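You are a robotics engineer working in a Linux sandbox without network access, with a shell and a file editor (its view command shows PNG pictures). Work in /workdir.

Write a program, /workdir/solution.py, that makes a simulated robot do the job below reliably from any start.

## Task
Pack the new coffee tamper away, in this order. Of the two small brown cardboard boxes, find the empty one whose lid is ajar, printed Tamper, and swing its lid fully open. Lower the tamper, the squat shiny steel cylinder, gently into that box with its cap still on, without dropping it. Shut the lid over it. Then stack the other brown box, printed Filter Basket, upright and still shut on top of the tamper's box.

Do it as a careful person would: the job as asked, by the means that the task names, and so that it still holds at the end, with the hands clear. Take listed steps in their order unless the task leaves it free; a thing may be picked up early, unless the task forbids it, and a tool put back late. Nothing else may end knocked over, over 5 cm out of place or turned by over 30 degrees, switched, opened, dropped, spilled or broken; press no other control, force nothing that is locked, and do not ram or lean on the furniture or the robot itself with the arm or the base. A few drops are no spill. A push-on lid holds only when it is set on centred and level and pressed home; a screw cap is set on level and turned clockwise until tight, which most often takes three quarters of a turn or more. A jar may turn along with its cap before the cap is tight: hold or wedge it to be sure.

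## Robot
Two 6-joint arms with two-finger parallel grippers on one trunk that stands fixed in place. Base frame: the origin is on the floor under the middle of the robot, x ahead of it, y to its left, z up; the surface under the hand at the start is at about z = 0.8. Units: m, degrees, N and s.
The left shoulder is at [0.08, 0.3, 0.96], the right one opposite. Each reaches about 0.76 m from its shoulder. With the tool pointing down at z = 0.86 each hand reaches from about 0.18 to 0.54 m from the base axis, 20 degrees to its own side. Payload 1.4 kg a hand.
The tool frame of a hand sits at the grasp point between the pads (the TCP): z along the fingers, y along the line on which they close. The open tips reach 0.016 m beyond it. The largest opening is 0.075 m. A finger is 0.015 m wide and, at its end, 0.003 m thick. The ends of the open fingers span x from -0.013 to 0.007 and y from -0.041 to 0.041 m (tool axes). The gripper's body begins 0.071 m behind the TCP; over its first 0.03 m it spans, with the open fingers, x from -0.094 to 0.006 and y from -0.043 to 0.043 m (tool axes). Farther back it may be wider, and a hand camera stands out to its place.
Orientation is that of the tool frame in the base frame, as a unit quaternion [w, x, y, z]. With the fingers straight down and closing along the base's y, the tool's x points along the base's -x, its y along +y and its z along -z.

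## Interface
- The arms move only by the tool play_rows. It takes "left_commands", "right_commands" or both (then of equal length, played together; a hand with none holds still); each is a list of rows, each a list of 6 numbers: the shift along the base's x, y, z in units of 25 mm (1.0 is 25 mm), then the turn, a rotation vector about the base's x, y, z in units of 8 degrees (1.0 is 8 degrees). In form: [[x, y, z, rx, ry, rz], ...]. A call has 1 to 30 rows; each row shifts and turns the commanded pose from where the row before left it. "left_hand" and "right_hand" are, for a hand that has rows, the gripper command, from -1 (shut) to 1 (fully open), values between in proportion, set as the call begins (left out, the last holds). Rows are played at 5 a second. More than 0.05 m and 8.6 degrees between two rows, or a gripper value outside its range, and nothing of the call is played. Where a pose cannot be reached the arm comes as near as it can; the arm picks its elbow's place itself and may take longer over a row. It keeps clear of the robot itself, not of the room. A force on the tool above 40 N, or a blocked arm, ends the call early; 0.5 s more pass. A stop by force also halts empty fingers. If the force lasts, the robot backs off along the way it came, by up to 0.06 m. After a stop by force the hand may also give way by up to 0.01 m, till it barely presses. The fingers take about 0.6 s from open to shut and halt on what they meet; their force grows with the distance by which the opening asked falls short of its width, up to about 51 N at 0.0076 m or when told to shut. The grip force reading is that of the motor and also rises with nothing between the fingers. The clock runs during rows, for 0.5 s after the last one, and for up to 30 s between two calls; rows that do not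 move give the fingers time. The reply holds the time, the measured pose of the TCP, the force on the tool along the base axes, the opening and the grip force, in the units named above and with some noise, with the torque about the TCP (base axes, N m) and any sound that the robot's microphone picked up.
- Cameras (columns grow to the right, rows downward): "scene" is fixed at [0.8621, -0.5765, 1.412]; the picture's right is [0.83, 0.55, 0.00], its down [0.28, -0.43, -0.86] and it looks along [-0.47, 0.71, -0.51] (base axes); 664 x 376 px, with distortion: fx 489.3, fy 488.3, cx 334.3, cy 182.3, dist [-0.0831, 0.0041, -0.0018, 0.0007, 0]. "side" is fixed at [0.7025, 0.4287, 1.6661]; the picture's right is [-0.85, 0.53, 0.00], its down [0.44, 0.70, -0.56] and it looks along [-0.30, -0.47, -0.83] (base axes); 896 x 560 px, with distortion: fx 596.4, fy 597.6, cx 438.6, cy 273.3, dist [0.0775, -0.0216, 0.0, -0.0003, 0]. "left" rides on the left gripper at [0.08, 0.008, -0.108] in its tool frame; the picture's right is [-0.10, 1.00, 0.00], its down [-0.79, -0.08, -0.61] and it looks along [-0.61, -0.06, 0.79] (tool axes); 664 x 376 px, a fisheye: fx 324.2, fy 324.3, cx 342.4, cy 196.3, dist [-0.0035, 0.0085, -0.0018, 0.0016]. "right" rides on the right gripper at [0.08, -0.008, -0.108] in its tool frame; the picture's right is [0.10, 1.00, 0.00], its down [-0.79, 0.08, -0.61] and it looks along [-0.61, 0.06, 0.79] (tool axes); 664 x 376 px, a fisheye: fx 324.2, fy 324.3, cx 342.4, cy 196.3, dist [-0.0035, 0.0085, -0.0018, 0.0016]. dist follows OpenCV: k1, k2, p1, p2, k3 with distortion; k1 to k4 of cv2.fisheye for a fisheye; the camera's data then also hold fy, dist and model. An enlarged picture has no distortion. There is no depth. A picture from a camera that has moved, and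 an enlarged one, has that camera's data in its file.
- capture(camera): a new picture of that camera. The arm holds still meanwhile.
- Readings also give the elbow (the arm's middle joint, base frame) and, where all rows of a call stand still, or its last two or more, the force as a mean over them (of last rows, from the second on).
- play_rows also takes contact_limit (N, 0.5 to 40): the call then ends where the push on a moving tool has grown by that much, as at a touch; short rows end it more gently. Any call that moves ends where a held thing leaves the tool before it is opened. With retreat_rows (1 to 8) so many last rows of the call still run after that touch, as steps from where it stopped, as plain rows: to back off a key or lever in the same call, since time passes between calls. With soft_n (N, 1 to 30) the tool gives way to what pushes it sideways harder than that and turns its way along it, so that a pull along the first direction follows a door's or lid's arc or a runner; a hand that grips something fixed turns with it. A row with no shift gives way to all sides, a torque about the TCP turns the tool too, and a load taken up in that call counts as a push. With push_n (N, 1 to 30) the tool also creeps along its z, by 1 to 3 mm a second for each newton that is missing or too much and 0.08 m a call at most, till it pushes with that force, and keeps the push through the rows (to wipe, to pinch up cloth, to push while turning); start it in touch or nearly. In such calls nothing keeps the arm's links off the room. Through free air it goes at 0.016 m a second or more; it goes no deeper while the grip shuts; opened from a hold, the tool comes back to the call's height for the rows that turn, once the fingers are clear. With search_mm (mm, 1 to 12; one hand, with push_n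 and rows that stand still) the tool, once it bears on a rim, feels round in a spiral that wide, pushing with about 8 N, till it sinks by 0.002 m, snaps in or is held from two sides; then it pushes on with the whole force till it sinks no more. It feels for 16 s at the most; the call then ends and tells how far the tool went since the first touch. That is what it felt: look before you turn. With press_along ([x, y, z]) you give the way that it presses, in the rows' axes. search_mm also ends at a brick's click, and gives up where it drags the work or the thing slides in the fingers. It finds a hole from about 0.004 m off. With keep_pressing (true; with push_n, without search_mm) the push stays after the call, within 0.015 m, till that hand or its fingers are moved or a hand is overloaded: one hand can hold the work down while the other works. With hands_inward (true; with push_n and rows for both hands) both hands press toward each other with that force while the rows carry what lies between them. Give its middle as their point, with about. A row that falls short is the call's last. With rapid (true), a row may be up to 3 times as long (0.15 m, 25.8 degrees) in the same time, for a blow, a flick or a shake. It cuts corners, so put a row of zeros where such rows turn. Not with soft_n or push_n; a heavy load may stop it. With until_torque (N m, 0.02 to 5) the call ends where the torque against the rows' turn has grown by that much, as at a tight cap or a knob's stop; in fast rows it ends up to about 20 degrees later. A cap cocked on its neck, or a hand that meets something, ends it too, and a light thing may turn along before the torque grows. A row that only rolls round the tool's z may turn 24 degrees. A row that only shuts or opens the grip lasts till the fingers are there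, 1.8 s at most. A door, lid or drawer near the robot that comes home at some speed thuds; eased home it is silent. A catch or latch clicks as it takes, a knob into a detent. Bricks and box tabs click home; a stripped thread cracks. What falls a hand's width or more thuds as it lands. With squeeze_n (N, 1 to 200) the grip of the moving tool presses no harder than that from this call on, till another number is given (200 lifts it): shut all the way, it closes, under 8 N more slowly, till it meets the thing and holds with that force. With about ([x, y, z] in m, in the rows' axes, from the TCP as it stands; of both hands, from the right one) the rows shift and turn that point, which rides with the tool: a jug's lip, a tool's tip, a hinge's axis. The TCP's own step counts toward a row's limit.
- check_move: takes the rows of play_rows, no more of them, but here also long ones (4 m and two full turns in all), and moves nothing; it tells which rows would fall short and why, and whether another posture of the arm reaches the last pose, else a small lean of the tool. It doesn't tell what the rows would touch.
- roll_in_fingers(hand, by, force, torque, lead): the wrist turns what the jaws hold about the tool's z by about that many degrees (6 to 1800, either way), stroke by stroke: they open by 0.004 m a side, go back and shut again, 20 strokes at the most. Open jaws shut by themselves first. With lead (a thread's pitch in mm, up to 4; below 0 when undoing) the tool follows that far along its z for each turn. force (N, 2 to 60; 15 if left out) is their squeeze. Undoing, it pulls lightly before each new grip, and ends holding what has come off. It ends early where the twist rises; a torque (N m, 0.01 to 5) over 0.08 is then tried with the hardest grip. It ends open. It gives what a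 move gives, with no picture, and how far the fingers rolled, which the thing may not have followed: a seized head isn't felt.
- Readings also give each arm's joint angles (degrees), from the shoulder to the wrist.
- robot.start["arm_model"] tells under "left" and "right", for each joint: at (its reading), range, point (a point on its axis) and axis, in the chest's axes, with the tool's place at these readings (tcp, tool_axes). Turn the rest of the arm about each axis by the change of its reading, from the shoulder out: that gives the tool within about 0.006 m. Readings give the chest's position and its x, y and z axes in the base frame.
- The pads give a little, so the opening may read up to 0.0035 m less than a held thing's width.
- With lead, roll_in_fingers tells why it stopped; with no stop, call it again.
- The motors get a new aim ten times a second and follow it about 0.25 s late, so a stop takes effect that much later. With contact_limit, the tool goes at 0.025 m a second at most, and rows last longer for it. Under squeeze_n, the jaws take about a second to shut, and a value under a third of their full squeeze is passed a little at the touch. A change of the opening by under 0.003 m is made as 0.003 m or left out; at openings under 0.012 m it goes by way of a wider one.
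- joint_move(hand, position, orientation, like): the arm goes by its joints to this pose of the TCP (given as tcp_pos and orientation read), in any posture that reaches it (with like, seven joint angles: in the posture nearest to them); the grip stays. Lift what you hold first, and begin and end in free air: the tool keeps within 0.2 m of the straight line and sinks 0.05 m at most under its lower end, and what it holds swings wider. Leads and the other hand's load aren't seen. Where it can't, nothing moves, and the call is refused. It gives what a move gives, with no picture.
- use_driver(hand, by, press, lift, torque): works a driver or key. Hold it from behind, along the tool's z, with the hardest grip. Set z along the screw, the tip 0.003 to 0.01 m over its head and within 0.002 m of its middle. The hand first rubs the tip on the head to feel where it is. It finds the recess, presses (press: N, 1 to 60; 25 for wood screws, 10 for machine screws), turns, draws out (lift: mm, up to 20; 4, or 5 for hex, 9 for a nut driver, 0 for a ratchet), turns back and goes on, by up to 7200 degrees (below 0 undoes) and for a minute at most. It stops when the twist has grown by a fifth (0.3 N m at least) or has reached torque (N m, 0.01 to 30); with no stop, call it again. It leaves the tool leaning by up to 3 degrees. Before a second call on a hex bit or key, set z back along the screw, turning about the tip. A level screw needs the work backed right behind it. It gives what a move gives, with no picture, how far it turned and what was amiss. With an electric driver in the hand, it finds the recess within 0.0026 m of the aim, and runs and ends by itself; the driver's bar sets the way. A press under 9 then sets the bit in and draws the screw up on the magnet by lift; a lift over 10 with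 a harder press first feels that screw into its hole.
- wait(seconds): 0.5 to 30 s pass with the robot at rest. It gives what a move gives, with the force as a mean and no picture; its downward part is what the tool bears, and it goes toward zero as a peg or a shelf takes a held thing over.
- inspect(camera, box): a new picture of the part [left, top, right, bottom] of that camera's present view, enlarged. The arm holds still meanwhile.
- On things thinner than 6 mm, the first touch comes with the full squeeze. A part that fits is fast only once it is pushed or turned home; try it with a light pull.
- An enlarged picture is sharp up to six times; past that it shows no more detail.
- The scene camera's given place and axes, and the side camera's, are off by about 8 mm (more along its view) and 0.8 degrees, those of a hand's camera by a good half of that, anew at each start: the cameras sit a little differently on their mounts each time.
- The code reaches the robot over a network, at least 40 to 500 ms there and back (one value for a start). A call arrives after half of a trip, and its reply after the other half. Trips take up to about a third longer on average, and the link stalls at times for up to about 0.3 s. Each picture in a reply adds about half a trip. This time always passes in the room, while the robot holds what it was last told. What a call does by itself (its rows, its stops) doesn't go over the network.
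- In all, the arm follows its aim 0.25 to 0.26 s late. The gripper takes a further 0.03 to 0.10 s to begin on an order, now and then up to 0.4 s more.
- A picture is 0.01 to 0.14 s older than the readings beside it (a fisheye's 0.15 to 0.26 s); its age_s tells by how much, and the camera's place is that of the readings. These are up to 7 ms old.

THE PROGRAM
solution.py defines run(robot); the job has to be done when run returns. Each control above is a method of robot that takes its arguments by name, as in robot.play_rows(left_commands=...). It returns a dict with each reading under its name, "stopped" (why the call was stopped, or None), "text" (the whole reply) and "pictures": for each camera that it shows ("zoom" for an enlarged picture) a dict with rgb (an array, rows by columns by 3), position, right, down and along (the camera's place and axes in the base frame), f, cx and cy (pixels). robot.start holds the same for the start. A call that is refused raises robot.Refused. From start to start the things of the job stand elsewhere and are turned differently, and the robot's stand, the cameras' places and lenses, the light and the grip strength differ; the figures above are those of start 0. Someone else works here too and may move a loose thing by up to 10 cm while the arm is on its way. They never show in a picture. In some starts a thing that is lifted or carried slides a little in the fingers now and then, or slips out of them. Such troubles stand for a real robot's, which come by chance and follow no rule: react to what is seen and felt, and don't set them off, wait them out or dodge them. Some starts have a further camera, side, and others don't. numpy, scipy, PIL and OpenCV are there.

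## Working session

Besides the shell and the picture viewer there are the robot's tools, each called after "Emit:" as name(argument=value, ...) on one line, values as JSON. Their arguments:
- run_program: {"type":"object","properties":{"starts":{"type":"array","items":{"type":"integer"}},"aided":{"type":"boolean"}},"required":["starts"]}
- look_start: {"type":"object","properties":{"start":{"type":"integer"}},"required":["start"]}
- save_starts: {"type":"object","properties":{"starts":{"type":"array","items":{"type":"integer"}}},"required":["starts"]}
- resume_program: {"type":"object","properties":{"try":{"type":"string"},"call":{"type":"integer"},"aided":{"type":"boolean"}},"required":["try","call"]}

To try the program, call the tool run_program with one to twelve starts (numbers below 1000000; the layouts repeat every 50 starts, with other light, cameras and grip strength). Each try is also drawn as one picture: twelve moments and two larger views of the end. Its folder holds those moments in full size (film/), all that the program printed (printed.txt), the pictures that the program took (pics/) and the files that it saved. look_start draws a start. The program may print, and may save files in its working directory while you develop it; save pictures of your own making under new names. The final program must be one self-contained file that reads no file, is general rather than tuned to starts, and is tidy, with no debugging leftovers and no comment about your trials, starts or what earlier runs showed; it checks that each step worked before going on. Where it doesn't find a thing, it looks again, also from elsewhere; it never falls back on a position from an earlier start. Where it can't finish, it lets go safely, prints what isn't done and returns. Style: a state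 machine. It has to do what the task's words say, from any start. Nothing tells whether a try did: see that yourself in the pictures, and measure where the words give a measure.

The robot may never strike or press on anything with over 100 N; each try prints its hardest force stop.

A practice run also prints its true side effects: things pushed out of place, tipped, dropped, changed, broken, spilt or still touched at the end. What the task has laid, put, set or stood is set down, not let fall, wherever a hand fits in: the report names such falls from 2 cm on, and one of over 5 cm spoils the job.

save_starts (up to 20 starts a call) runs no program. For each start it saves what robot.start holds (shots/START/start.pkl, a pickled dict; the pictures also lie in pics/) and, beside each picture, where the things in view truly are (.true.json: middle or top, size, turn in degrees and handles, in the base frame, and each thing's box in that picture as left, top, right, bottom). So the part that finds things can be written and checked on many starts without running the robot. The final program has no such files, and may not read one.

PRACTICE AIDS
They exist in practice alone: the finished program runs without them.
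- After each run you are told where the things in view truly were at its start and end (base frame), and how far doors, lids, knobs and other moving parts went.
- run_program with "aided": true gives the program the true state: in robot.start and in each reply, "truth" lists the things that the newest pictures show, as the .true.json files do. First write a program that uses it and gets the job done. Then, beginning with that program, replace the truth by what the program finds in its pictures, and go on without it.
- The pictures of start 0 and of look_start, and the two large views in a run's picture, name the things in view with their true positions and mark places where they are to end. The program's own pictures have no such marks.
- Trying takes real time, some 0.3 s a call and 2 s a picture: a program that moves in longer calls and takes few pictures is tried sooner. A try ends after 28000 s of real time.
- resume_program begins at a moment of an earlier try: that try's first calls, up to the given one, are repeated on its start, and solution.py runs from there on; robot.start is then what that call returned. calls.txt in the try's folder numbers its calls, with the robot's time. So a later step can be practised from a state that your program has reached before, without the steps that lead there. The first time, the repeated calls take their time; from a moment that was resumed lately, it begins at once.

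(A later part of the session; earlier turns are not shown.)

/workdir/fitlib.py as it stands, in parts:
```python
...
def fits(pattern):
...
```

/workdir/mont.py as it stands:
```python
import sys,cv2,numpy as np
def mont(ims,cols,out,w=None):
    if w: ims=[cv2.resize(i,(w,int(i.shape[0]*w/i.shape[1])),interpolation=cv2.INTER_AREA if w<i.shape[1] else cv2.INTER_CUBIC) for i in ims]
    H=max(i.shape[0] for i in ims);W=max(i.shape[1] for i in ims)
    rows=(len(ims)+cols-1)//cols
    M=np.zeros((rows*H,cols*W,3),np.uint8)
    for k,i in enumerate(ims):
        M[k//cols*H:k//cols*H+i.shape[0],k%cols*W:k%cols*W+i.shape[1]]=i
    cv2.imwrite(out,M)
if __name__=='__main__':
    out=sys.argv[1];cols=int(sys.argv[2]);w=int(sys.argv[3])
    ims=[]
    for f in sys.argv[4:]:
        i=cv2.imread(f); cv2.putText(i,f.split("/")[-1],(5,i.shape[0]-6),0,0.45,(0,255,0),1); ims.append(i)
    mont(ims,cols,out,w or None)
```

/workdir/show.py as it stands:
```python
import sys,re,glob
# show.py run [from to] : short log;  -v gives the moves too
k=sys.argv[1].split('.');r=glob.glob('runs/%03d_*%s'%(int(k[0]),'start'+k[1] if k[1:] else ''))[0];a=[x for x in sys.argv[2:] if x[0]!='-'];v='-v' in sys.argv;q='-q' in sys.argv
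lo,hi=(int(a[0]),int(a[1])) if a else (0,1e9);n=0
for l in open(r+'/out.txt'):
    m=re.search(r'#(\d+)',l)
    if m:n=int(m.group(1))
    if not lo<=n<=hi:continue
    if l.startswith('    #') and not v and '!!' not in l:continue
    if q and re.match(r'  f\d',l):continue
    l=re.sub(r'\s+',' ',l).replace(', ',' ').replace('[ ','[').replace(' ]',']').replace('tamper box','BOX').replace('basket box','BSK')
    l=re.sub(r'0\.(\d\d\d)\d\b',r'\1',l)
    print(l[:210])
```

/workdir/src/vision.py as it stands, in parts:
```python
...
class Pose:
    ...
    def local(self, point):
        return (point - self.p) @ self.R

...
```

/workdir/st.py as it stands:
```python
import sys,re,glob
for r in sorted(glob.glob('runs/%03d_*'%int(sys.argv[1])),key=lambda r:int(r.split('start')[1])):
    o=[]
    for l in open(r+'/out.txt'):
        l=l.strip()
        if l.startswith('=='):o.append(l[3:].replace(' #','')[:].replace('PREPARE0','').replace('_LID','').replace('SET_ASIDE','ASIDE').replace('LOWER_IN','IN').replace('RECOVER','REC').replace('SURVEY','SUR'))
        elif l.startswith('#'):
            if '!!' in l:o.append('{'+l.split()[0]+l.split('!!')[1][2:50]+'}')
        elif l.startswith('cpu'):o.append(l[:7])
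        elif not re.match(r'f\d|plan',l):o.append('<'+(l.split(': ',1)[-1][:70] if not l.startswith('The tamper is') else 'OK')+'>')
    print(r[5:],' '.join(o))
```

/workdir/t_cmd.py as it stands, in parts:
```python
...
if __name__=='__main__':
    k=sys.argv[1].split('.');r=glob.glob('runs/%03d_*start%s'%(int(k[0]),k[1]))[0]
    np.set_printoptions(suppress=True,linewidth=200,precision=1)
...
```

Emit:
run_program(starts=[119,230,235,236,238,239,241,242,243,244], aided=true)

```text
start 119: the program ran to its end; ended at 318 s after 158 calls; force stops 0; side effects: tamper box was pushed out of place; picture: runs/029_start119/film.png
truly, at the start (base frame, m): tamper box lid middle [0.595, -0.146, 0.894], turned to 44.3 degrees (shut 0.0, open 150.0); coffee tamper middle [0.701, 0.008, 0.845], turned -70.0 degrees; tamper box middle [0.6, -0.146, 0.834], turned -85.0 degrees; basket box middle [0.728, 0.259, 0.832], turned 82.0 degrees; tamping mat middle [0.61, -0.38, 0.803], turned -86.0 degrees; espresso cup middle [0.575, 0.46, 0.828], turned 180.0 degrees; espresso cup middle [0.59, 0.55, 0.828], turned 110.0 degrees; basket box lid middle [0.724, 0.26, 0.864], turned to -0.0 degrees (shut 0.0, open 150.0); milk pitcher middle [0.701, 0.435, 0.847], turned 60.0 degrees; kitchen scale middle [0.63, -0.61, 0.809], turned -90.0 degrees; kitchen scale tare button middle [0.544, -0.665, 0.819], slid to -0.0 (shut 0.0, open 0.002); bubble wrap middle [0.694, 0.031, 0.803], its own corners [[0.645, 0.128, 0.809], [0.647, -0.067, 0.809], [0.753, -0.07, 0.803], [0.745, 0.129, 0.803]], 100% lying open; teaspoon middle [0.765, -0.41, 0.807], turned -10.0 degrees; tamper cap middle [0.701, 0.008, 0.818], turned -70.0 degrees; sugar bowl middle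 [0.79, -0.495, 0.82], turned -90.0 degrees
truly, at the end (base frame, m): 
truly, parts that move: tamper box lid turns from 0 (shut) to 150 (open) degrees: 44.3 at the start, 44.3 to 150 on the way, 148.6 at the end; basket box lid turns from 0 (shut) to 150 (open) degrees: -0 at the start, -0 to -0 on the way, -0 at the end; kitchen scale tare button slides from 0 (shut) to 2 (open) mm: -0 at the start, -0 to -0 on the way, -0 at the end

start 230: the program ran to its end; ended at 311 s after 174 calls; force stops 0; side effects: none; picture: runs/029_start230/film.png
truly, at the start (base frame, m): tamper box lid middle [0.435, 0.006, 0.894], turned to 44.3 degrees (shut 0.0, open 150.0); coffee tamper middle [0.701, 0.058, 0.845], turned -70.0 degrees; tamper box middle [0.44, 0.003, 0.834], turned -120.0 degrees; basket box middle [0.666, 0.346, 0.832], turned 63.0 degrees; tamping mat middle [0.61, -0.33, 0.803], turned -86.0 degrees; basket box lid middle [0.662, 0.348, 0.864], turned to -0.0 degrees (shut 0.0, open 150.0); espresso cup middle [0.575, 0.51, 0.828], turned 180.0 degrees; kitchen scale tare button middle [0.544, -0.615, 0.819], slid to -0.0 (shut 0.0, open 0.002); espresso cup middle [0.59, 0.6, 0.828], turned 110.0 degrees; kitchen scale middle [0.63, -0.56, 0.809], turned -90.0 degrees; milk pitcher middle [0.701, 0.485, 0.847], turned 60.0 degrees; bubble wrap middle [0.694, 0.081, 0.803], its own corners [[0.645, 0.178, 0.809], [0.647, -0.017, 0.809], [0.753, -0.02, 0.803], [0.745, 0.179, 0.803]], 100% lying open; tamper cap middle [0.701, 0.058, 0.818], turned -70.0 degrees; teaspoon middle [0.765, -0.36, 0.807], turned -10.0 degrees; sugar bowl middle [0.79, -0.445, 0.82], turned -90.0 degrees
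truly, at the end (base frame, m): tamper box lid middle [0.442, 0.003, 0.868], turned to -0.0 degrees (shut 0.0, open 150.0); tamper box middle [0.438, 0.006, 0.834], turned -120.0 degrees; basket box middle [0.443, 0.007, 0.901], turned 60.0 degrees; basket box lid middle [0.44, 0.01, 0.934], turned to -0.0 degrees (shut 0.0, open 150.0); tamping mat middle [0.61, -0.33, 0.803], turned -86.0 degrees; espresso cup middle [0.575, 0.51, 0.828], turned 180.0 degrees; kitchen scale tare button middle [0.544, -0.615, 0.819], slid to -0.0 (shut 0.0, open 0.002)
truly, parts that move: tamper box lid turns from 0 (shut) to 150 (open) degrees: 44.3 at the start, -0 to 150 on the way, -0 at the end; basket box lid turns from 0 (shut) to 150 (open) degrees: -0 at the start, -0 to 0.1 on the way, -0 at the end; kitchen scale tare button slides from 0 (shut) to 2 (open) mm: -0 at the start, -0 to -0 on the way, -0 at the end; brew lever turns from 0 (shut) to 62 (open) degrees: -0 at the start, -0 to -0 on the way, -0 at the end; steam wand turns from 0 (shut) to 55 (open) degrees: -0 at the start, -0 to -0 on the way, -0 at the end

start 235: the program ran to its end; ended at 324 s after 180 calls; force stops 0; side effects: none; picture: runs/029_start235/film.png
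truly, at the start (base frame, m): tamper box lid middle [0.45, 0.034, 0.894], turned to 44.3 degrees (shut 0.0, open 150.0); coffee tamper middle [0.701, 0.058, 0.845], turned -70.0 degrees; tamper box middle [0.453, 0.029, 0.834], turned -151.0 degrees; basket box middle [0.678, 0.269, 0.832], turned -172.0 degrees; tamping mat middle [0.61, -0.33, 0.803], turned -86.0 degrees; basket box lid middle [0.679, 0.265, 0.864], turned to -0.0 degrees (shut 0.0, open 150.0); espresso cup middle [0.575, 0.51, 0.828], turned 180.0 degrees; kitchen scale tare button middle [0.544, -0.615, 0.819], slid to -0.0 (shut 0.0, open 0.002); kitchen scale middle [0.63, -0.56, 0.809], turned -90.0 degrees; espresso cup middle [0.59, 0.6, 0.828], turned 110.0 degrees; milk pitcher middle [0.701, 0.485, 0.847], turned 60.0 degrees; bubble wrap middle [0.694, 0.081, 0.803], its own corners [[0.645, 0.178, 0.809], [0.647, -0.017, 0.809], [0.753, -0.02, 0.803], [0.745, 0.179, 0.803]], 100% lying open; tamper cap middle [0.701, 0.058, 0.818], turned -70.0 degrees; teaspoon middle [0.765, -0.36, 0.807], turned -10.0 degrees; sugar bowl middle [0.79, -0.445, 0.82], turned -90.0 degrees
truly, at the end (base frame, m): tamper box lid middle [0.455, 0.027, 0.868], turned to -0.0 degrees (shut 0.0, open 150.0); tamper box middle [0.453, 0.03, 0.834], turned -150.0 degrees; basket box middle [0.453, 0.03, 0.901], turned 119.0 degrees; basket box lid middle [0.449, 0.028, 0.934], turned to -0.0 degrees (shut 0.0, open 150.0); tamping mat middle [0.61, -0.33, 0.803], turned -86.0 degrees; espresso cup middle [0.575, 0.51, 0.828], turned 180.0 degrees; kitchen scale tare button middle [0.544, -0.615, 0.819], slid to -0.0 (shut 0.0, open 0.002)
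truly, parts that move: tamper box lid turns from 0 (shut) to 150 (open) degrees: 44.3 at the start, -0 to 150 on the way, -0 at the end; basket box lid turns from 0 (shut) to 150 (open) degrees: -0 at the start, -0 to -0 on the way, -0 at the end; kitchen scale tare button slides from 0 (shut) to 2 (open) mm: -0 at the start, -0 to -0 on the way, -0 at the end; steam wand turns from 0 (shut) to 55 (open) degrees: -0 at the start, -0 to -0 on the way, -0 at the end

start 236: the program ran to its end; ended at 304 s after 174 calls; force stops 0; side effects: none; picture: runs/029_start236/film.png
truly, at the start (base frame, m): tamper box lid middle [0.465, -0.108, 0.894], turned to 44.3 degrees (shut 0.0, open 150.0); coffee tamper middle [0.651, -0.042, 0.845], turned -70.0 degrees; tamper box middle [0.469, -0.104, 0.834], turned -49.0 degrees; basket box middle [0.595, 0.187, 0.832], turned -107.0 degrees; espresso cup middle [0.525, 0.41, 0.828], turned 180.0 degrees; tamping mat middle [0.56, -0.43, 0.803], turned -86.0 degrees; basket box lid middle [0.599, 0.186, 0.864], turned to -0.0 degrees (shut 0.0, open 150.0); espresso cup middle [0.54, 0.5, 0.828], turned 110.0 degrees; milk pitcher middle [0.651, 0.385, 0.847], turned 60.0 degrees; tamper cap middle [0.651, -0.042, 0.818], turned -70.0 degrees; bubble wrap middle [0.644, -0.019, 0.803], its own corners [[0.595, 0.078, 0.809], [0.597, -0.117, 0.809], [0.703, -0.12, 0.803], [0.695, 0.079, 0.803]], 100% lying open; teaspoon middle [0.715, -0.46, 0.807], turned -10.0 degrees; kitchen scale middle [0.58, -0.66, 0.809], turned -90.0 degrees; brew lever middle [0.597, 0.62, 1.048], turned to -0.0 degrees (shut 0.0, open 62.0); sugar bowl middle [0.74, -0.545, 0.82], turned -90.0 degrees; kitchen scale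 tare button middle [0.494, -0.715, 0.819], slid to -0.0 (shut 0.0, open 0.002)
truly, at the end (base frame, m): tamper box lid middle [0.472, -0.105, 0.868], turned to -0.0 degrees (shut 0.0, open 150.0); tamper box middle [0.469, -0.108, 0.834], turned -54.0 degrees; basket box middle [0.47, -0.114, 0.901], turned -146.0 degrees; basket box lid middle [0.473, -0.117, 0.933], turned to -0.0 degrees (shut 0.0, open 150.0); espresso cup middle [0.525, 0.41, 0.828], turned 180.0 degrees; espresso cup middle [0.54, 0.5, 0.828], turned 110.0 degrees; tamping mat middle [0.56, -0.43, 0.803], turned -86.0 degrees; milk pitcher middle [0.651, 0.385, 0.847], turned 60.0 degrees; brew lever middle [0.597, 0.62, 1.048], turned to -0.0 degrees (shut 0.0, open 62.0)
truly, parts that move: tamper box lid turns from 0 (shut) to 150 (open) degrees: 44.3 at the start, -0 to 150 on the way, -0 at the end; basket box lid turns from 0 (shut) to 150 (open) degrees: -0 at the start, -0 to -0 on the way, -0 at the end; brew lever turns from 0 (shut) to 62 (open) degrees: -0 at the start, -0 to -0 on the way, -0 at the end; kitchen scale tare button slides from 0 (shut) to 2 (open) mm: -0 at the start, -0 to -0 on the way, -0 at the end; steam wand turns from 0 (shut) to 55 (open) degrees: -0 at the start, -0 to -0 on the way, -0 at the end

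start 238: the program ran to its end; ended at 546 s after 296 calls; force stops 0; side effects: none; picture: runs/029_start238/film.png
truly, at the start (base frame, m): tamper box lid middle [0.382, -0.195, 0.894], turned to 44.3 degrees (shut 0.0, open 150.0); coffee tamper middle [0.651, 0.008, 0.845], turned -70.0 degrees; tamper box middle [0.385, -0.2, 0.834], turned -150.0 degrees; basket box middle [0.561, 0.205, 0.832], turned -103.0 degrees; basket box lid middle [0.565, 0.204, 0.864], turned to -0.0 degrees (shut 0.0, open 150.0); tamping mat middle [0.56, -0.38, 0.803], turned -86.0 degrees; espresso cup middle [0.525, 0.46, 0.828], turned 180.0 degrees; espresso cup middle [0.54, 0.55, 0.828], turned 110.0 degrees; milk pitcher middle [0.651, 0.435, 0.847], turned 60.0 degrees; kitchen scale middle [0.58, -0.61, 0.809], turned -90.0 degrees; teaspoon middle [0.715, -0.41, 0.807], turned -10.0 degrees; bubble wrap middle [0.644, 0.031, 0.803], its own corners [[0.595, 0.128, 0.809], [0.597, -0.067, 0.809], [0.703, -0.07, 0.803], [0.695, 0.129, 0.803]], 100% lying open; kitchen scale tare button middle [0.494, -0.665, 0.819], slid to -0.0 (shut 0.0, open 0.002); tamper cap middle [0.651, 0.008, 0.818], turned -70.0 degrees; sugar bowl middle [0.74, -0.495, 0.82], turned -90.0 degrees; brew lever middle [0.597, 0.67, 1.048], turned to -0.0 degrees (shut 0.0, open 62.0)
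truly, at the end (base frame, m): tamper box lid middle [0.325, -0.244, 0.868], turned to -0.0 degrees (shut 0.0, open 150.0); tamper box middle [0.323, -0.24, 0.834], turned -155.0 degrees; basket box middle [0.563, 0.207, 0.832], turned -103.0 degrees; espresso cup middle [0.525, 0.46, 0.828], turned 180.0 degrees; tamping mat middle [0.56, -0.38, 0.803], turned -86.0 degrees; basket box lid middle [0.568, 0.206, 0.864], turned to -0.0 degrees (shut 0.0, open 150.0); espresso cup middle [0.54, 0.55, 0.828], turned 110.0 degrees; milk pitcher middle [0.651, 0.435, 0.847], turned 60.0 degrees; kitchen scale tare button middle [0.494, -0.665, 0.819], slid to -0.0 (shut 0.0, open 0.002)
truly, parts that move: tamper box lid turns from 0 (shut) to 150 (open) degrees: 44.3 at the start, -0 to 150 on the way, -0 at the end; basket box lid turns from 0 (shut) to 150 (open) degrees: -0 at the start, -0 to -0 on the way, -0 at the end; kitchen scale tare button slides from 0 (shut) to 2 (open) mm: -0 at the start, -0 to -0 on the way, -0 at the end; brew lever turns from 0 (shut) to 62 (open) degrees: -0 at the start, -0 to -0 on the way, -0 at the end; steam wand turns from 0 (shut) to 55 (open) degrees: -0 at the start, -0 to -0 on the way, -0 at the end; piston rod slides from 0 (shut) to 36 (open) mm: -0 at the start, -0 to -0 on the way, -0 at the end; steam knob turns from 0 (shut) to 120 (open) degrees: 0 at the start, 0 to 0 on the way, 0 at the end

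start 239: the program ran to its end; ended at 286 s after 163 calls; force stops 0; side effects: none; picture: runs/029_start239/film.png
truly, at the start (base frame, m): tamper box lid middle [0.469, -0.099, 0.894], turned to 44.3 degrees (shut 0.0, open 150.0); coffee tamper middle [0.651, 0.008, 0.845], turned -70.0 degrees; tamper box middle [0.47, -0.094, 0.834], turned -8.0 degrees; basket box middle [0.467, 0.195, 0.832], turned -156.0 degrees; basket box lid middle [0.469, 0.191, 0.864], turned to -0.0 degrees (shut 0.0, open 150.0); tamping mat middle [0.56, -0.38, 0.803], turned -86.0 degrees; espresso cup middle [0.525, 0.46, 0.828], turned 180.0 degrees; espresso cup middle [0.54, 0.55, 0.828], turned 110.0 degrees; milk pitcher middle [0.651, 0.435, 0.847], turned 60.0 degrees; teaspoon middle [0.715, -0.41, 0.807], turned -10.0 degrees; kitchen scale middle [0.58, -0.61, 0.809], turned -90.0 degrees; bubble wrap middle [0.644, 0.031, 0.803], its own corners [[0.595, 0.128, 0.809], [0.597, -0.067, 0.809], [0.703, -0.07, 0.803], [0.695, 0.129, 0.803]], 100% lying open; kitchen scale tare button middle [0.494, -0.665, 0.819], slid to -0.0 (shut 0.0, open 0.002); tamper cap middle [0.651, 0.008, 0.818], turned -70.0 degrees; sugar bowl middle [0.74, -0.495, 0.82], turned -90.0 degrees; brew lever middle [0.597, 0.67, 1.048], turned to -0.0 degrees (shut 0.0, open 62.0)
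truly, at the end (base frame, m): tamper box lid middle [0.471, -0.092, 0.868], turned to -0.0 degrees (shut 0.0, open 150.0); coffee tamper middle [0.471, -0.096, 0.842], turned -85.0 degrees; tamper box middle [0.47, -0.096, 0.834], turned -9.0 degrees; basket box middle [0.471, -0.095, 0.901], turned 175.0 degrees; basket box lid middle [0.47, -0.099, 0.934], turned to -0.0 degrees (shut 0.0, open 150.0); espresso cup middle [0.525, 0.46, 0.828], turned 180.0 degrees; tamper cap middle [0.471, -0.096, 0.815], turned -85.0 degrees; tamping mat middle [0.56, -0.38, 0.803], turned -86.0 degrees; espresso cup middle [0.54, 0.55, 0.828], turned 110.0 degrees; milk pitcher middle [0.651, 0.435, 0.847], turned 60.0 degrees; kitchen scale tare button middle [0.494, -0.665, 0.819], slid to -0.0 (shut 0.0, open 0.002)
truly, parts that move: tamper box lid turns from 0 (shut) to 150 (open) degrees: 44.3 at the start, -0 to 150 on the way, -0 at the end; basket box lid turns from 0 (shut) to 150 (open) degrees: -0 at the start, -0 to 0.1 on the way, -0 at the end; kitchen scale tare button slides from 0 (shut) to 2 (open) mm: -0 at the start, -0 to -0 on the way, -0 at the end; brew lever turns from 0 (shut) to 62 (open) degrees: -0 at the start, -0 to -0 on the way, -0 at the end

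start 241: the program ran to its end; ended at 345 s after 188 calls; force stops 0; side effects: none; picture: runs/029_start241/film.png
truly, at the start (base frame, m): tamper box lid middle [0.502, -0.224, 0.894], turned to 44.3 degrees (shut 0.0, open 150.0); coffee tamper middle [0.651, -0.042, 0.845], turned -70.0 degrees; tamper box middle [0.502, -0.229, 0.834], turned 180.0 degrees; basket box middle [0.627, 0.146, 0.832], turned 11.0 degrees; espresso cup middle [0.525, 0.41, 0.828], turned 180.0 degrees; tamping mat middle [0.56, -0.43, 0.803], turned -86.0 degrees; espresso cup middle [0.54, 0.5, 0.828], turned 110.0 degrees; basket box lid middle [0.626, 0.15, 0.864], turned to -0.0 degrees (shut 0.0, open 150.0); milk pitcher middle [0.651, 0.385, 0.847], turned 60.0 degrees; tamper cap middle [0.651, -0.042, 0.818], turned -70.0 degrees; bubble wrap middle [0.644, -0.019, 0.803], its own corners [[0.595, 0.078, 0.809], [0.597, -0.117, 0.809], [0.703, -0.12, 0.803], [0.695, 0.079, 0.803]], 100% lying open; teaspoon middle [0.715, -0.46, 0.807], turned -10.0 degrees; brew lever middle [0.597, 0.62, 1.048], turned to -0.0 degrees (shut 0.0, open 62.0); kitchen scale middle [0.58, -0.66, 0.809], turned -90.0 degrees; sugar bowl middle [0.74, -0.545, 0.82], turned -90.0 degrees; kitchen scale tare button middle [0.494, -0.715, 0.819], slid to -0.0 (shut 0.0, open 0.002)
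truly, at the end (base frame, m): tamper box lid middle [0.502, -0.231, 0.868], turned to -0.0 degrees (shut 0.0, open 150.0); tamper box middle [0.503, -0.226, 0.834], turned 180.0 degrees; basket box middle [0.507, -0.224, 0.901], turned -91.0 degrees; basket box lid middle [0.511, -0.224, 0.934], turned to -0.0 degrees (shut 0.0, open 150.0); espresso cup middle [0.525, 0.41, 0.828], turned 180.0 degrees; espresso cup middle [0.54, 0.5, 0.828], turned 110.0 degrees; tamping mat middle [0.56, -0.43, 0.803], turned -86.0 degrees; milk pitcher middle [0.651, 0.385, 0.847], turned 60.0 degrees
truly, parts that move: tamper box lid turns from 0 (shut) to 150 (open) degrees: 44.3 at the start, -0 to 150 on the way, -0 at the end; basket box lid turns from 0 (shut) to 150 (open) degrees: -0 at the start, -0 to 0.1 on the way, -0 at the end; brew lever turns from 0 (shut) to 62 (open) degrees: -0 at the start, -0 to -0 on the way, -0 at the end; kitchen scale tare button slides from 0 (shut) to 2 (open) mm: -0 at the start, -0 to -0 on the way, -0 at the end; steam wand turns from 0 (shut) to 55 (open) degrees: -0 at the start, -0 to -0 on the way, -0 at the end

start 242: the program ran to its end; ended at 318 s after 159 calls; force stops 0; side effects: none; picture: runs/029_start242/film.png
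truly, at the start (base frame, m): tamper box lid middle [0.345, -0.202, 0.894], turned to 44.3 degrees (shut 0.0, open 150.0); coffee tamper middle [0.651, 0.008, 0.845], turned -70.0 degrees; tamper box middle [0.343, -0.197, 0.834], turned 24.0 degrees; basket box middle [0.464, 0.286, 0.832], turned -138.0 degrees; basket box lid middle [0.467, 0.283, 0.864], turned to -0.0 degrees (shut 0.0, open 150.0); tamping mat middle [0.56, -0.38, 0.803], turned -86.0 degrees; espresso cup middle [0.525, 0.46, 0.828], turned 180.0 degrees; espresso cup middle [0.54, 0.55, 0.828], turned 110.0 degrees; milk pitcher middle [0.651, 0.435, 0.847], turned 60.0 degrees; teaspoon middle [0.715, -0.41, 0.807], turned -10.0 degrees; kitchen scale middle [0.58, -0.61, 0.809], turned -90.0 degrees; bubble wrap middle [0.644, 0.031, 0.803], its own corners [[0.595, 0.128, 0.809], [0.597, -0.067, 0.809], [0.703, -0.07, 0.803], [0.695, 0.129, 0.803]], 100% lying open; kitchen scale tare button middle [0.494, -0.665, 0.819], slid to -0.0 (shut 0.0, open 0.002); tamper cap middle [0.651, 0.008, 0.818], turned -70.0 degrees; sugar bowl middle [0.74, -0.495, 0.82], turned -90.0 degrees; brew lever middle [0.597, 0.67, 1.048], turned to -0.0 degrees (shut 0.0, open 62.0)
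truly, at the end (base frame, m): tamper box lid middle [0.336, -0.197, 0.868], turned to -0.0 degrees (shut 0.0, open 150.0); tamper box middle [0.337, -0.201, 0.834], turned 23.0 degrees; basket box middle [0.338, -0.203, 0.901], turned 111.0 degrees; basket box lid middle [0.334, -0.204, 0.933], turned to -0.0 degrees (shut 0.0, open 150.0); espresso cup middle [0.525, 0.46, 0.828], turned 180.0 degrees; tamping mat middle [0.56, -0.38, 0.803], turned -86.0 degrees; espresso cup middle [0.54, 0.55, 0.828], turned 110.0 degrees; milk pitcher middle [0.651, 0.435, 0.847], turned 60.0 degrees; kitchen scale tare button middle [0.494, -0.665, 0.819], slid to -0.0 (shut 0.0, open 0.002)
truly, parts that move: tamper box lid turns from 0 (shut) to 150 (open) degrees: 44.3 at the start, -0 to 150 on the way, -0 at the end; basket box lid turns from 0 (shut) to 150 (open) degrees: -0 at the start, -0 to -0 on the way, -0 at the end; kitchen scale tare button slides from 0 (shut) to 2 (open) mm: -0 at the start, -0 to -0 on the way, -0 at the end; brew lever turns from 0 (shut) to 62 (open) degrees: -0 at the start, -0 to -0 on the way, -0 at the end

start 243: the program ran to its end; ended at 345 s after 183 calls; force stops 0; side effects: none; picture: runs/029_start243/film.png
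truly, at the start (base frame, m): tamper box lid middle [0.572, -0.251, 0.894], turned to 44.3 degrees (shut 0.0, open 150.0); coffee tamper middle [0.701, -0.042, 0.845], turned -70.0 degrees; tamper box middle [0.573, -0.256, 0.834], turned -171.0 degrees; basket box middle [0.757, 0.245, 0.832], turned 70.0 degrees; espresso cup middle [0.575, 0.41, 0.828], turned 180.0 degrees; tamping mat middle [0.61, -0.43, 0.803], turned -86.0 degrees; espresso cup middle [0.59, 0.5, 0.828], turned 110.0 degrees; milk pitcher middle [0.701, 0.385, 0.847], turned 60.0 degrees; basket box lid middle [0.753, 0.246, 0.864], turned to -0.0 degrees (shut 0.0, open 150.0); tamper cap middle [0.701, -0.042, 0.818], turned -70.0 degrees; bubble wrap middle [0.694, -0.019, 0.803], its own corners [[0.645, 0.078, 0.809], [0.647, -0.117, 0.809], [0.753, -0.12, 0.803], [0.745, 0.079, 0.803]], 100% lying open; teaspoon middle [0.765, -0.46, 0.807], turned -10.0 degrees; brew lever middle [0.647, 0.62, 1.048], turned to -0.0 degrees (shut 0.0, open 62.0); kitchen scale middle [0.63, -0.66, 0.809], turned -90.0 degrees; kitchen scale tare button middle [0.544, -0.715, 0.819], slid to -0.0 (shut 0.0, open 0.002)
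truly, at the end (base frame, m): tamper box lid middle [0.575, -0.258, 0.868], turned to -0.0 degrees (shut 0.0, open 150.0); tamper box middle [0.575, -0.254, 0.834], turned -171.0 degrees; basket box middle [0.574, -0.251, 0.901], turned 13.0 degrees; basket box lid middle [0.573, -0.247, 0.934], turned to 0.1 degrees (shut 0.0, open 150.0); espresso cup middle [0.575, 0.41, 0.828], turned 180.0 degrees; espresso cup middle [0.59, 0.5, 0.828], turned 110.0 degrees; tamping mat middle [0.61, -0.43, 0.803], turned -86.0 degrees
truly, parts that move: tamper box lid turns from 0 (shut) to 150 (open) degrees: 44.3 at the start, -0 to 150 on the way, -0 at the end; basket box lid turns from 0 (shut) to 150 (open) degrees: -0 at the start, -0 to 0.2 on the way, 0.1 at the end; brew lever turns from 0 (shut) to 62 (open) degrees: -0 at the start, -0 to -0 on the way, -0 at the end; kitchen scale tare button slides from 0 (shut) to 2 (open) mm: -0 at the start, -0 to -0 on the way, -0 at the end; steam wand turns from 0 (shut) to 55 (open) degrees: -0 at the start, -0 to -0 on the way, -0 at the end; steam knob turns from 0 (shut) to 120 (open) degrees: 0 at the start, 0 to 0 on the way, 0 at the end

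start 244: the program ran to its end; ended at 268 s after 153 calls; force stops 0; side effects: none; picture: runs/029_start244/film.png
truly, at the start (base frame, m): tamper box lid middle [0.363, -0.154, 0.894], turned to 44.3 degrees (shut 0.0, open 150.0); coffee tamper middle [0.701, 0.008, 0.845], turned -70.0 degrees; tamper box middle [0.368, -0.151, 0.834], turned -61.0 degrees; basket box middle [0.719, 0.213, 0.832], turned 138.0 degrees; tamping mat middle [0.61, -0.38, 0.803], turned -86.0 degrees; espresso cup middle [0.575, 0.46, 0.828], turned 180.0 degrees; espresso cup middle [0.59, 0.55, 0.828], turned 110.0 degrees; basket box lid middle [0.716, 0.21, 0.864], turned to -0.0 degrees (shut 0.0, open 150.0); milk pitcher middle [0.701, 0.435, 0.847], turned 60.0 degrees; kitchen scale middle [0.63, -0.61, 0.809], turned -90.0 degrees; kitchen scale tare button middle [0.544, -0.665, 0.819], slid to -0.0 (shut 0.0, open 0.002); bubble wrap middle [0.694, 0.031, 0.803], its own corners [[0.645, 0.128, 0.809], [0.647, -0.067, 0.809], [0.753, -0.07, 0.803], [0.745, 0.129, 0.803]], 100% lying open; teaspoon middle [0.765, -0.41, 0.807], turned -10.0 degrees; tamper cap middle [0.701, 0.008, 0.818], turned -70.0 degrees; sugar bowl middle [0.79, -0.495, 0.82], turned -90.0 degrees
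truly, at the end (base frame, m): tamper box lid middle [0.349, -0.262, 0.905], turned to 90.3 degrees (shut 0.0, open 150.0); coffee tamper middle [0.701, 0.008, 0.845], turned -70.0 degrees; tamper box middle [0.378, -0.248, 0.834], turned -64.0 degrees; basket box middle [0.719, 0.213, 0.832], turned 138.0 degrees; espresso cup middle [0.575, 0.46, 0.828], turned 180.0 degrees; tamping mat middle [0.61, -0.38, 0.803], turned -86.0 degrees; espresso cup middle [0.59, 0.55, 0.828], turned 110.0 degrees
truly, parts that move: tamper box lid turns from 0 (shut) to 150 (open) degrees: 44.3 at the start, 42.1 to 90.3 on the way, 90.3 at the end; basket box lid turns from 0 (shut) to 150 (open) degrees: -0 at the start, -0 to -0 on the way, -0 at the end; kitchen scale tare button slides from 0 (shut) to 2 (open) mm: -0 at the start, -0 to -0 on the way, -0 at the end
```

```bash
cd /workdir; python st.py 29 | grep -E 'start(119|238|244)' | cut -c1-900; python st.py 29 | grep -vE 'start(119|238|244)' | grep -c "<OK>";  python st.py 29 | grep -vE 'start(119|238|244)' | grep REC | cut -c1-300; sed -n '/== OPEN_LID/,$p' runs/029_start244/out.txt | grep -v '^    #' | head -32 | cut -c1-170
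```

```text
029_start119  SUR6 OPEN12 PICK32 ASIDE44 PICK64 IN77 <the tamper box isn't where it was last seen> REC83 SUR86 <no place to take the tamper to> REC92 SUR95 <no place to take the tamper to> REC101 SUR104 <no place to take the tamper to> REC110 SUR113 <no place to take the tamper to> REC120 SUR123 <no place to take the tamper to> REC129 SUR132 <no place to take the tamper to> GIVE_UP138 <lower the tamper into it; shut its lid; stack the basket box on it.> ASIDE138 REC154 cpu 41 
029_start238  SUR6 OPEN12 <the tamper box isn't where it was last seen> REC21 SUR25 OPEN32 PICK53 ASIDE65 PICK80 <the fingers missed the tamper> REC90 SUR94 PICK101 <the fingers missed the tamper> REC112 SUR116 PICK123 <the fingers missed the tamper> REC134 SUR138 PICK145 IN157 {#158'stopped in row 7 (right hand): the held thing l} <the right arm stopped in row 7 (right hand): the held thing left the t> REC158 SUR162 PICK169 IN182 SHUT217 {#241'heard: thud']} PICK247 STACK262 <the tamper box isn't where it was last seen> REC265 SUR269 STACK272 <the tamper box isn't where it was last seen> GIVE_UP275 <stack the basket box on it.> ASIDE275 REC292 cpu 68 
029_start244  SUR6 OPEN12 <the tamper box isn't where it was last seen> REC20 SUR24 OPEN31 <the lid doesn't follow the finger> REC50 SUR54 OPEN59 <the lid doesn't follow the finger> REC71 SUR75 OPEN80 <the lid doesn't follow the finger> REC92 SUR96 OPEN101 <the lid doesn't follow the finger> REC111 SUR115 OPEN120 <the lid doesn't follow the finger> REC130 SUR134 OPEN139 <the lid doesn't follow the finger> GIVE_UP149 <open the tamper's box; lower the tamper into it; shut its lid; stack t> REC149 cpu 32 
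7
029_start230  SUR6 OPEN14 PICK37 ASIDE54 PICK62 IN72 <the tamper box isn't where it was last seen> REC75 SUR79 IN83 SHUT112 PICK139 STACK154 CHECK171 <OK> cpu 31 
== OPEN_LID #12
  plan ('left', 'tilt 32', 'over -12', 0.075)
  f7 #14 fit tamper box [ 366.6 -167.5  810.3] yaw 28.3 tilt [-1.2  3. ] lid 44.8 m0.82 s0.82 l0.82 v0.93 ERR [-5.  -7.3  6.8] y-0.7 l0.5
  f8 #18 fit tamper box [ 367.  -166.4  809.2] yaw 28.6 tilt [-1.6  3. ] lid 44.2 m0.74 s0.74 l0.74 v0.86 ERR [-4.8 -8.2  7.5] y-0.4 l-0.1
  f9 #20 fit tamper box [ 371.  -173.1  819.6] yaw 28.5 tilt [-0.9  4.2] lid 48.9 m0.31 s0.31 l0.44 v0.93 ERR [-8.4 81.4 18.3] y2.5 l6.8
OPEN_LID: the tamper box isn't where it was last seen
== RECOVER #20
== SURVEY #24
  f10 #26 rec tamper box [ 350.8 -179.5  813.1] yaw 36.4 tilt [-0.3 -0.7] lid 44.1 m0.01 s0.30 l0.41 v1.00 ERR [-27.5  67.8  13.1] y10.4 l2.0
  f11 #27 rec tamper [698.6   4.9 802.6] yaw -0.0 tilt [0.1 0.2] lid 0.0 m0.82 s0.82 l0.50 v1.00 ERR [-2.3 -2.9 -2.4] y-0.0 l0.0
  f12 #28 rec basket box [719.1 211.1 798.1] yaw 47.3 tilt [0.  0.2] lid 0.0 m0.82 s0.82 l0.50 v1.00 ERR [ 0.2 -1.7 -1.9] y-0.7 l0.0
  f13 #29 rec tamper box [ 7.898e+02 -2.000e-01  8.010e+02] yaw 86.9 tilt [ 1.7 -0.3] lid 57.0 m0.10 s0.29 l0.57 v1.00 ERR [413.6 247.5   0.9] y-29.1 l14.9
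  f14 #30 rec tamper box [ 371.1 -250.8  797.7] yaw 26.0 tilt [0.4 1.2] lid 43.2 m0.71 s0.75 l0.85 v1.00 ERR [-6.5 -1.5 -2.3] y0.0 l1.1
== OPEN_LID #31
  plan ('left', 'tilt 54', 'over -9', 0.075)
  f15 #33 fit tamper box [ 375.4 -264.1  815.7] yaw 24.4 tilt [-1.  3.] lid 43.7 m0.77 s0.77 l0.75 v0.90 ERR [-5.1 -8.9 10.3] y-1.6 l1.6
  f16 #35 fit tamper box [ 376.4 -263.1  814.1] yaw 25.9 tilt [-2.   2.5] lid 42.4 m0.80 s0.80 l0.77 v0.81 ERR [-6.  -9.6 11.9] y-0.1 l0.3
  f17 #40 fit tamper box [ 376.6 -263.   813.9] yaw 26.0 tilt [-2.   2.5] lid 43.0 m0.75 s0.75 l0.69 v0.82 ERR [-5.8 -9.6 11.6] y0.0 l0.9
  f18 #42 fit tamper box [ 375.1 -263.   813.5] yaw 25.9 tilt [-1.4  2.8] lid 43.3 m0.76 s0.76 l0.75 v0.83 ERR [ -5.2 -10.4  12.4] y-0.1 l1.2
  f19 #44 fit tamper box [ 378.5 -265.1  814.3] yaw 27.1 tilt [-3.1  2.9] lid 60.2 m0.73 s0.73 l0.72 v0.71 ERR [ -6.1 -10.9  12.6] y1.1 l0.8
  f20 #46 fit tamper box [ 374.3 -263.7  815.9] yaw 26.9 tilt [-2.1  2.6] lid 74.6 m0.78 s0.78 l0.76 v0.68 ERR [-8.7 -9.5 14.4] y0.9 l-0.4
  f21 #48 fit tamper box [ 372.6 -266.6  816.6] yaw 25.1 tilt [-1.9  3. ] lid 77.5 m0.82 s0.82 l0.77 v0.69 ERR [-10.  -11.5  15.1] y-0.9 l-1.0
OPEN_LID: the lid doesn't follow the finger
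== RECOVER #50
== SURVEY #54
  f22 #56 rec tamper box [ 367.6 -256.7  788.8] yaw 26.1 tilt [0.3 0.4] lid 90.0 m0.73 s0.79 l0.78 v1.00 ERR [-10.1  -8.3 -11.3] y0.1 l2.5
  f23 #57 rec tamper [698.6   5.  802.9] yaw 0.0 tilt [0.1 0.3] lid 0.0 m0.82 s0.82 l0.50 v1.00 ERR [-2.3 -2.7 -2.1] y0.0 l0.0
  f24 #58 rec basket box [719.1 211.1 798.1] yaw 47.3 tilt [0.  0.2] lid 0.0 m0.82 s0.82 l0.50 v1.00 ERR [ 0.2 -1.7 -1.9] y-0.7 l0.0
== OPEN_LID #59
  plan ('left', 'tilt 54', 'over -10', 0.075)
  f25 #61 fit tamper box [ 376.1 -265.3  817. ] yaw 25.8 tilt [-1.8  2.8] lid 87.8 m0.86 s0.86 l0.88 v0.75 ERR [-7.9 -8.1 11.8] y-0.2 l0.3
  f26 #65 fit tamper box [ 376.8 -265.4  815.3] yaw 25.6 tilt [-1.7  2.6] lid 88.1 m0.84 s0.84 l0.79 v0.59 ERR [-6.3 -9.6 12.6] y-0.4 l0.6
```

```bash
cd /workdir; python show.py 29.244 40 50 | cut -c1-170; d=runs/029_start244; python mont.py v/a.png 4 400 $d/fit_018.jpg $d/fit_019.jpg $d/fit_020.jpg $d/fit_021.jpg
```

```text
 f17 #40 fit BOX [376.6 -263. 813.9] yaw 26.0 tilt [-2. 2.5] lid 43.0 m0.75 s0.75 l0.69 v0.82 ERR [-5.8 -9.6 11.6] y0.0 l0.9 
 f18 #42 fit BOX [375.1 -263. 813.5] yaw 25.9 tilt [-1.4 2.8] lid 43.3 m0.76 s0.76 l0.75 v0.83 ERR [-5.2 -10.4 12.4] y-0.1 l1.2 
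 f19 #44 fit BOX [378.5 -265.1 814.3] yaw 27.1 tilt [-3.1 2.9] lid 60.2 m0.73 s0.73 l0.72 v0.71 ERR [-6.1 -10.9 12.6] y1.1 l0.8 
 f20 #46 fit BOX [374.3 -263.7 815.9] yaw 26.9 tilt [-2.1 2.6] lid 74.6 m0.78 s0.78 l0.76 v0.68 ERR [-8.7 -9.5 14.4] y0.9 l-0.4 
 f21 #48 fit BOX [372.6 -266.6 816.6] yaw 25.1 tilt [-1.9 3.] lid 77.5 m0.82 s0.82 l0.77 v0.69 ERR [-10. -11.5 15.1] y-0.9 l-1.0 
OPEN_LID: the lid doesn't follow the finger 
== RECOVER #50 
```

View /workdir/v/a.png

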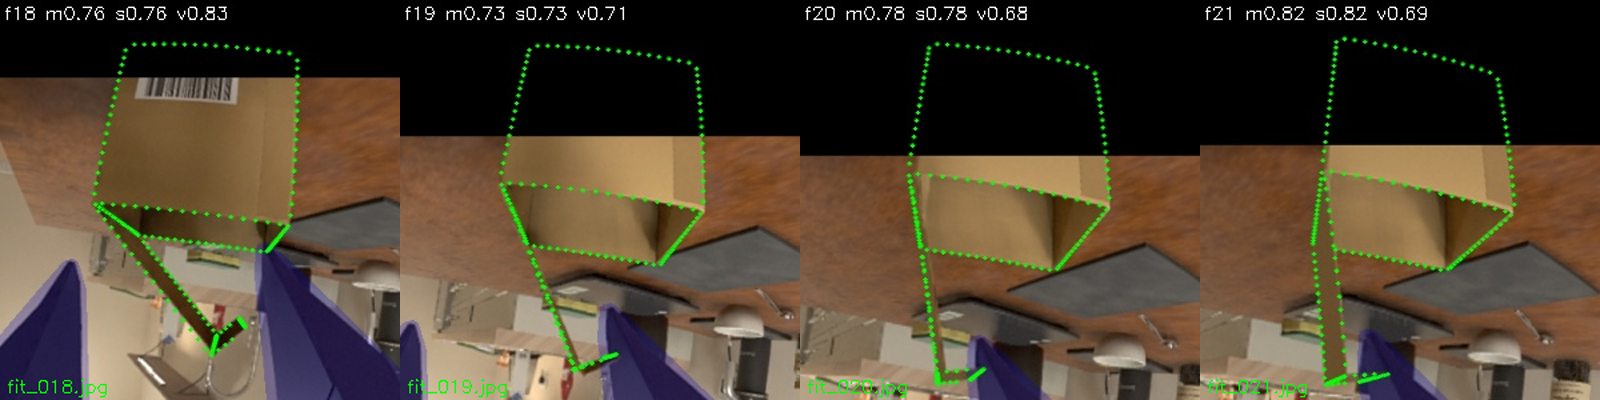

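```bash
cd /workdir; sed -n '/== OPEN_LID #31/,/== RECOVER/p' runs/029_start244/out.txt | grep '^    #' | cut -c1-150; cat > t_raw.py <<'E'
from fitlib import *
k=sys.argv[1].split('.');want=[int(x) for x in sys.argv[2].split(',')];ims=[]
for r,i,f,c,v,p in fits('runs/%03d_*start%s'%(int(k[0]),k[1])):
    if i in want:
        im=(255*(v.rgb[:,:,::-1]/255.)**.75).astype(np.uint8);cv2.putText(im,'f%d'%i,(3,14),0,.5,(255,255,255),1);ims.append(im)
        if v.fisheye:print(i,'cam in thing frame',(p.local(v.p)*1000).round())
while len(ims)%2:ims.append(ims[0]*0)
cv2.imwrite('v/a.png',np.vstack([np.hstack(ims[i:i+2]) for i in range(0,len(ims),2)]))
E
python t_raw.py 29.244 19,21
```

```text
    #32 t58 l n23 [0.3472, -0.168, 0.9517] lag [ 1.9 -1.4  7. ] F [-2.6, 2.2, -1.0] op 0.0751 0.1 | B[378, -248, 834]/0 L42.1 [701, 8, 845]/180
    #34 t61 l n10 [0.3592, -0.2206, 0.9396] lag [-0.8  1.8 -1.7] F [-6.5, 8.1, -1.1] op 0.0751 0.1 | B[378, -248, 834]/0 L42.1 [701, 8, 845]/180
    #36 t63 l n3 [0.3585, -0.219, 0.9375] lag [-1.3 -0.5  1.9] F [4.1, -5.4, -0.4] op 0.0751 0.0 | B[378, -248, 834]/0 L42.1 [701, 8, 845]/180
    #37 t64 l n3 [0.3567, -0.2201, 0.9429] lag [ 0.8  0.7 -3.8] F [2.6, -4.3, 0.6] op 0.0751 0.0 | B[378, -248, 834]/0 L42.1 [701, 8, 845]/180
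    #38 t66 l n3 [0.3565, -0.2202, 0.9415] lag [ 0.2  0.2 -1.5] F [-0.9, 1.3, 1.5] op 0.0751 0.0 | B[378, -248, 834]/0 L42.1 [701, 8, 845]/180
    #39 t67 l n3 [0.3575, -0.2196, 0.9385] lag [-0.4 -0.3  1.2] F [-0.1, 1.7, 1.8] op 0.0751 0.0 | B[378, -248, 834]/0 L42.1 [701, 8, 845]/180
    #41 t70 l n9 [0.3603, -0.2449, 0.9069] lag [ 1.4 -2.8  1.7] F [-3.0, 6.1, -0.3] op 0.0751 0.1 | B[378, -248, 834]/0 L42.1 [701, 8, 845]/180
    #43 t72 l n9 [0.3451, -0.2602, 0.9352] lag [-0.   3.4  2.4] F [0.2, 1.3, -3.0] op 0.0751 0.0 | B[378, -248, 834]/0 L59.4 [701, 8, 845]/180
    #45 t75 l n8 [0.3309, -0.2616, 0.952] lag [-5.8 -4.9  3.5] F [0.8, 1.5, -3.7] op 0.0747 0.0 | B[378, -248, 834]/0 L75.0 [701, 8, 845]/180
    #47 t79 l n11 [0.3232, -0.2653, 0.9517] lag [-21.9 -12.7   8. ] F [8.9, -3.3, -0.2] op 0.0744 0.1 | B[378, -248, 834]/0 L78.5 [701, 8, 845]/180
    #49 t82 l n4 [0.3237, -0.2648, 0.9508] lag [7.2 3.2 1.2] F [1.1, 5.5, -1.5] op 0.0747 0.1 | B[378, -248, 834]/0 L79.9 [701, 8, 845]/180
    #50 t84 l n7 [0.3268, -0.2623, 0.9538] lag [13.1  3.   3.4] F [-0.1, 1.6, -1.4] op 0.0747 0.1 | B[378, -248, 834]/0 L80.5 [701, 8, 845]/180
19 cam in thing frame [ -0. 139. 123.]
21 cam in thing frame [-33. 144. 140.]
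```

View /workdir/v/a.png

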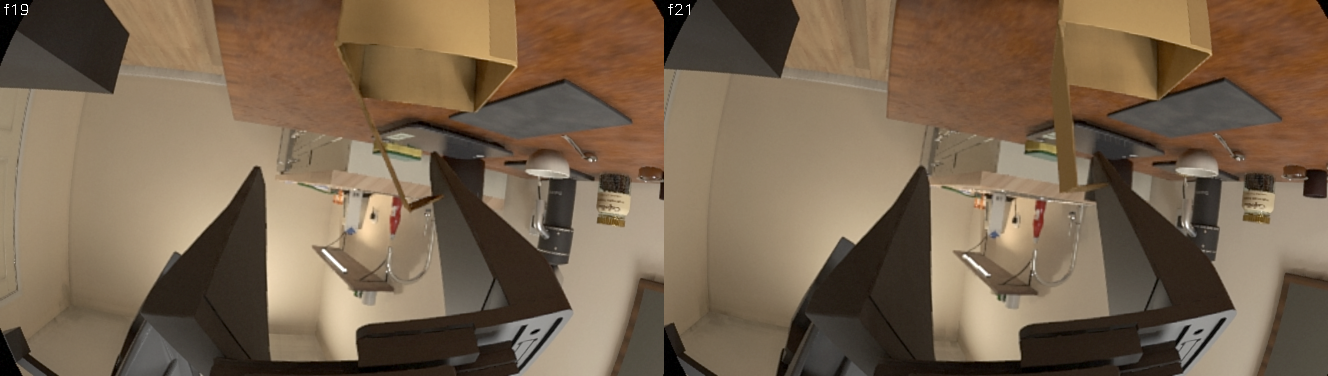

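```bash
cd /workdir; sed -n '/== LOWER_IN #77/,/== SURVEY #95/p' runs/029_start119/out.txt | cut -c1-175 | head -34; grep -n 'B\[' runs/029_start119/out.txt | sed 's/.*#\([0-9]*\) t.*| \(B[^ ]* [^ ]* [^ ]*\).*/\1 \2/' | uniq -f1 | tr '\n' ';' | cut -c1-600
```

```text
== LOWER_IN #77
    #78 t178 r n30 [0.4656, -0.136, 0.9723] lag [-1.6  0.  -0.9] F [6.2, 1.6, -3.1] op 0.0481 58.9 | B[599, -146, 834]/0 L150.0 [467, -135, 939]/169
  f27 #79 fit tamper [ 462.1 -140.4  900.5] yaw -0.9 tilt [7.1 7.7] lid 0.0 m0.66 s0.66 l0.50 v0.84 ERR [4.1 4.4 1.7] y-0.0 l0.0
  f28 #79 fit tamper box [ 598.3 -150.   797.4] yaw 1.1 tilt [ 2.1 -0.5] lid 153.7 m0.78 s0.78 l0.82 v0.94 ERR [ 5.6 -5.5  2.4] y-2.9 l3.7
    #80 t183 r n16 [0.5977, -0.1569, 0.9632] lag [ 0.5 -0.2 -1.3] F [-6.8, -1.8, -7.5] op 0.0481 58.6 | B[720, -160, 834]/0 L148.9 [603, -151, 932]/179
    #81 t185 r n3 [0.5983, -0.1574, 0.9526] lag [0.8 0.6 2.4] F [5.1, 0.9, -1.7] op 0.0481 59.1 | B[722, -160, 834]/0 L150.0 [603, -151, 920]/178
    #82 t186 r n3 [0.5998, -0.1568, 0.9545] lag [-0.7 -0.1 -0. ] F [-1.1, 0.0, -4.4] op 0.0481 58.7 | B[723, -160, 834]/0 L148.6 [605, -151, 922]/179
  f29 #83 fit tamper [ 603.1 -150.1  883.2] yaw -0.4 tilt [ 2.5 -1.1] lid 0.0 m0.71 s0.71 l0.50 v0.82 ERR [ 1.2 -0.6  1.3] y-0.0 l0.0
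  f30 #83 fit tamper box [ 593.3 -149.7  788.6] yaw 2.0 tilt [ 1.8 -0.3] lid 153.1 m0.11 s0.18 l0.26 v0.37 ERR [-124.4    9.4  -11.6] y3.0 l4.5
LOWER_IN: the tamper box isn't where it was last seen
== RECOVER #83
    #84 t191 r n11 [0.6003, -0.157, 0.9903] lag [-0.5  0.2  1. ] F [10.0, 1.4, -1.3] op 0.0481 59.2 | B[723, -160, 834]/0 L148.6 [607, -151, 957]/177
    #85 t196 r n20 [0.5242, -0.4198, 0.992] lag [ 0.9  0.9 -1.7] F [5.4, -1.6, -3.1] op 0.0481 59.7 | B[723, -160, 834]/0 L148.6 [532, -417, 961]/177
  f31 #86 fit tamper [ 535.1 -416.5  920.7] yaw -29.4 tilt [-1.2 -0.6] lid 0.0 m0.80 s0.80 l0.50 v0.84 ERR [ 1.6 -0.2 -0.5] y-0.0 l0.0
== SURVEY #86
  f32 #88 rec tamper box [ 596.  -141.2  803.8] yaw 8.3 tilt [-0.2 -1.6] lid 152.5 m-0.00 s0.24 l0.34 v1.00 ERR [-127.3   17.1    3.8] y9.3 l3.9
  f33 #89 rec basket box [734.  253.2 797.3] yaw 82.0 tilt [-0.3 -0. ] lid 0.0 m0.84 s0.85 l0.50 v0.96 ERR [ 5.7 -5.8 -2.7] y0.0 l0.0
  f34 #90 rec tamper box [802.2  21.4 801.4] yaw -133.5 tilt [0.3 0.1] lid 150.5 m0.13 s0.31 l0.41 v1.00 ERR [ 79.5 181.5   1.4] y-42.5 l1.9
  f35 #91 rec tamper box [ 730.8 -163.4  802.2] yaw -0.8 tilt [0.4 0.3] lid 148.6 m0.62 s0.72 l0.92 v1.00 ERR [ 8.2 -3.   2.2] y0.2 l-0.0
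  plan None
SURVEY: no place to take the tamper to
== RECOVER #92
    #93 t208 r n6 [0.5238, -0.4199, 0.9923] lag [0.4 0.1 4.7] F [1.6, -0.5, -5.4] op 0.0481 59.0 | B[723, -160, 834]/0 L148.6 [532, -417, 961]/177
    #94 t209 r n2 [0.5243, -0.4174, 0.9927] lag [-0.2 -1.2 -0.4] F [1.1, 0.1, -6.1] op 0.0481 59.0 | B[723, -160, 834]/0 L148.6 [532, -417, 961]/177
  f36 #95 fit tamper [ 535.1 -414.   921.2] yaw -29.3 tilt [-1.1 -0.7] lid 0.0 m0.80 s0.80 l0.50 v0.84 ERR [ 1.7  2.1 -0. ] y-0.0 l0.0
== SURVEY #95
1 B[600, -146, 834]/0;21 B[599, -146, 834]/0;29 B[597, -146, 835]/3;30 B[599, -146, 834]/0;80 B[720, -160, 834]/0;81 B[722, -160, 834]/0;82 B[723, -160, 834]/0;
```

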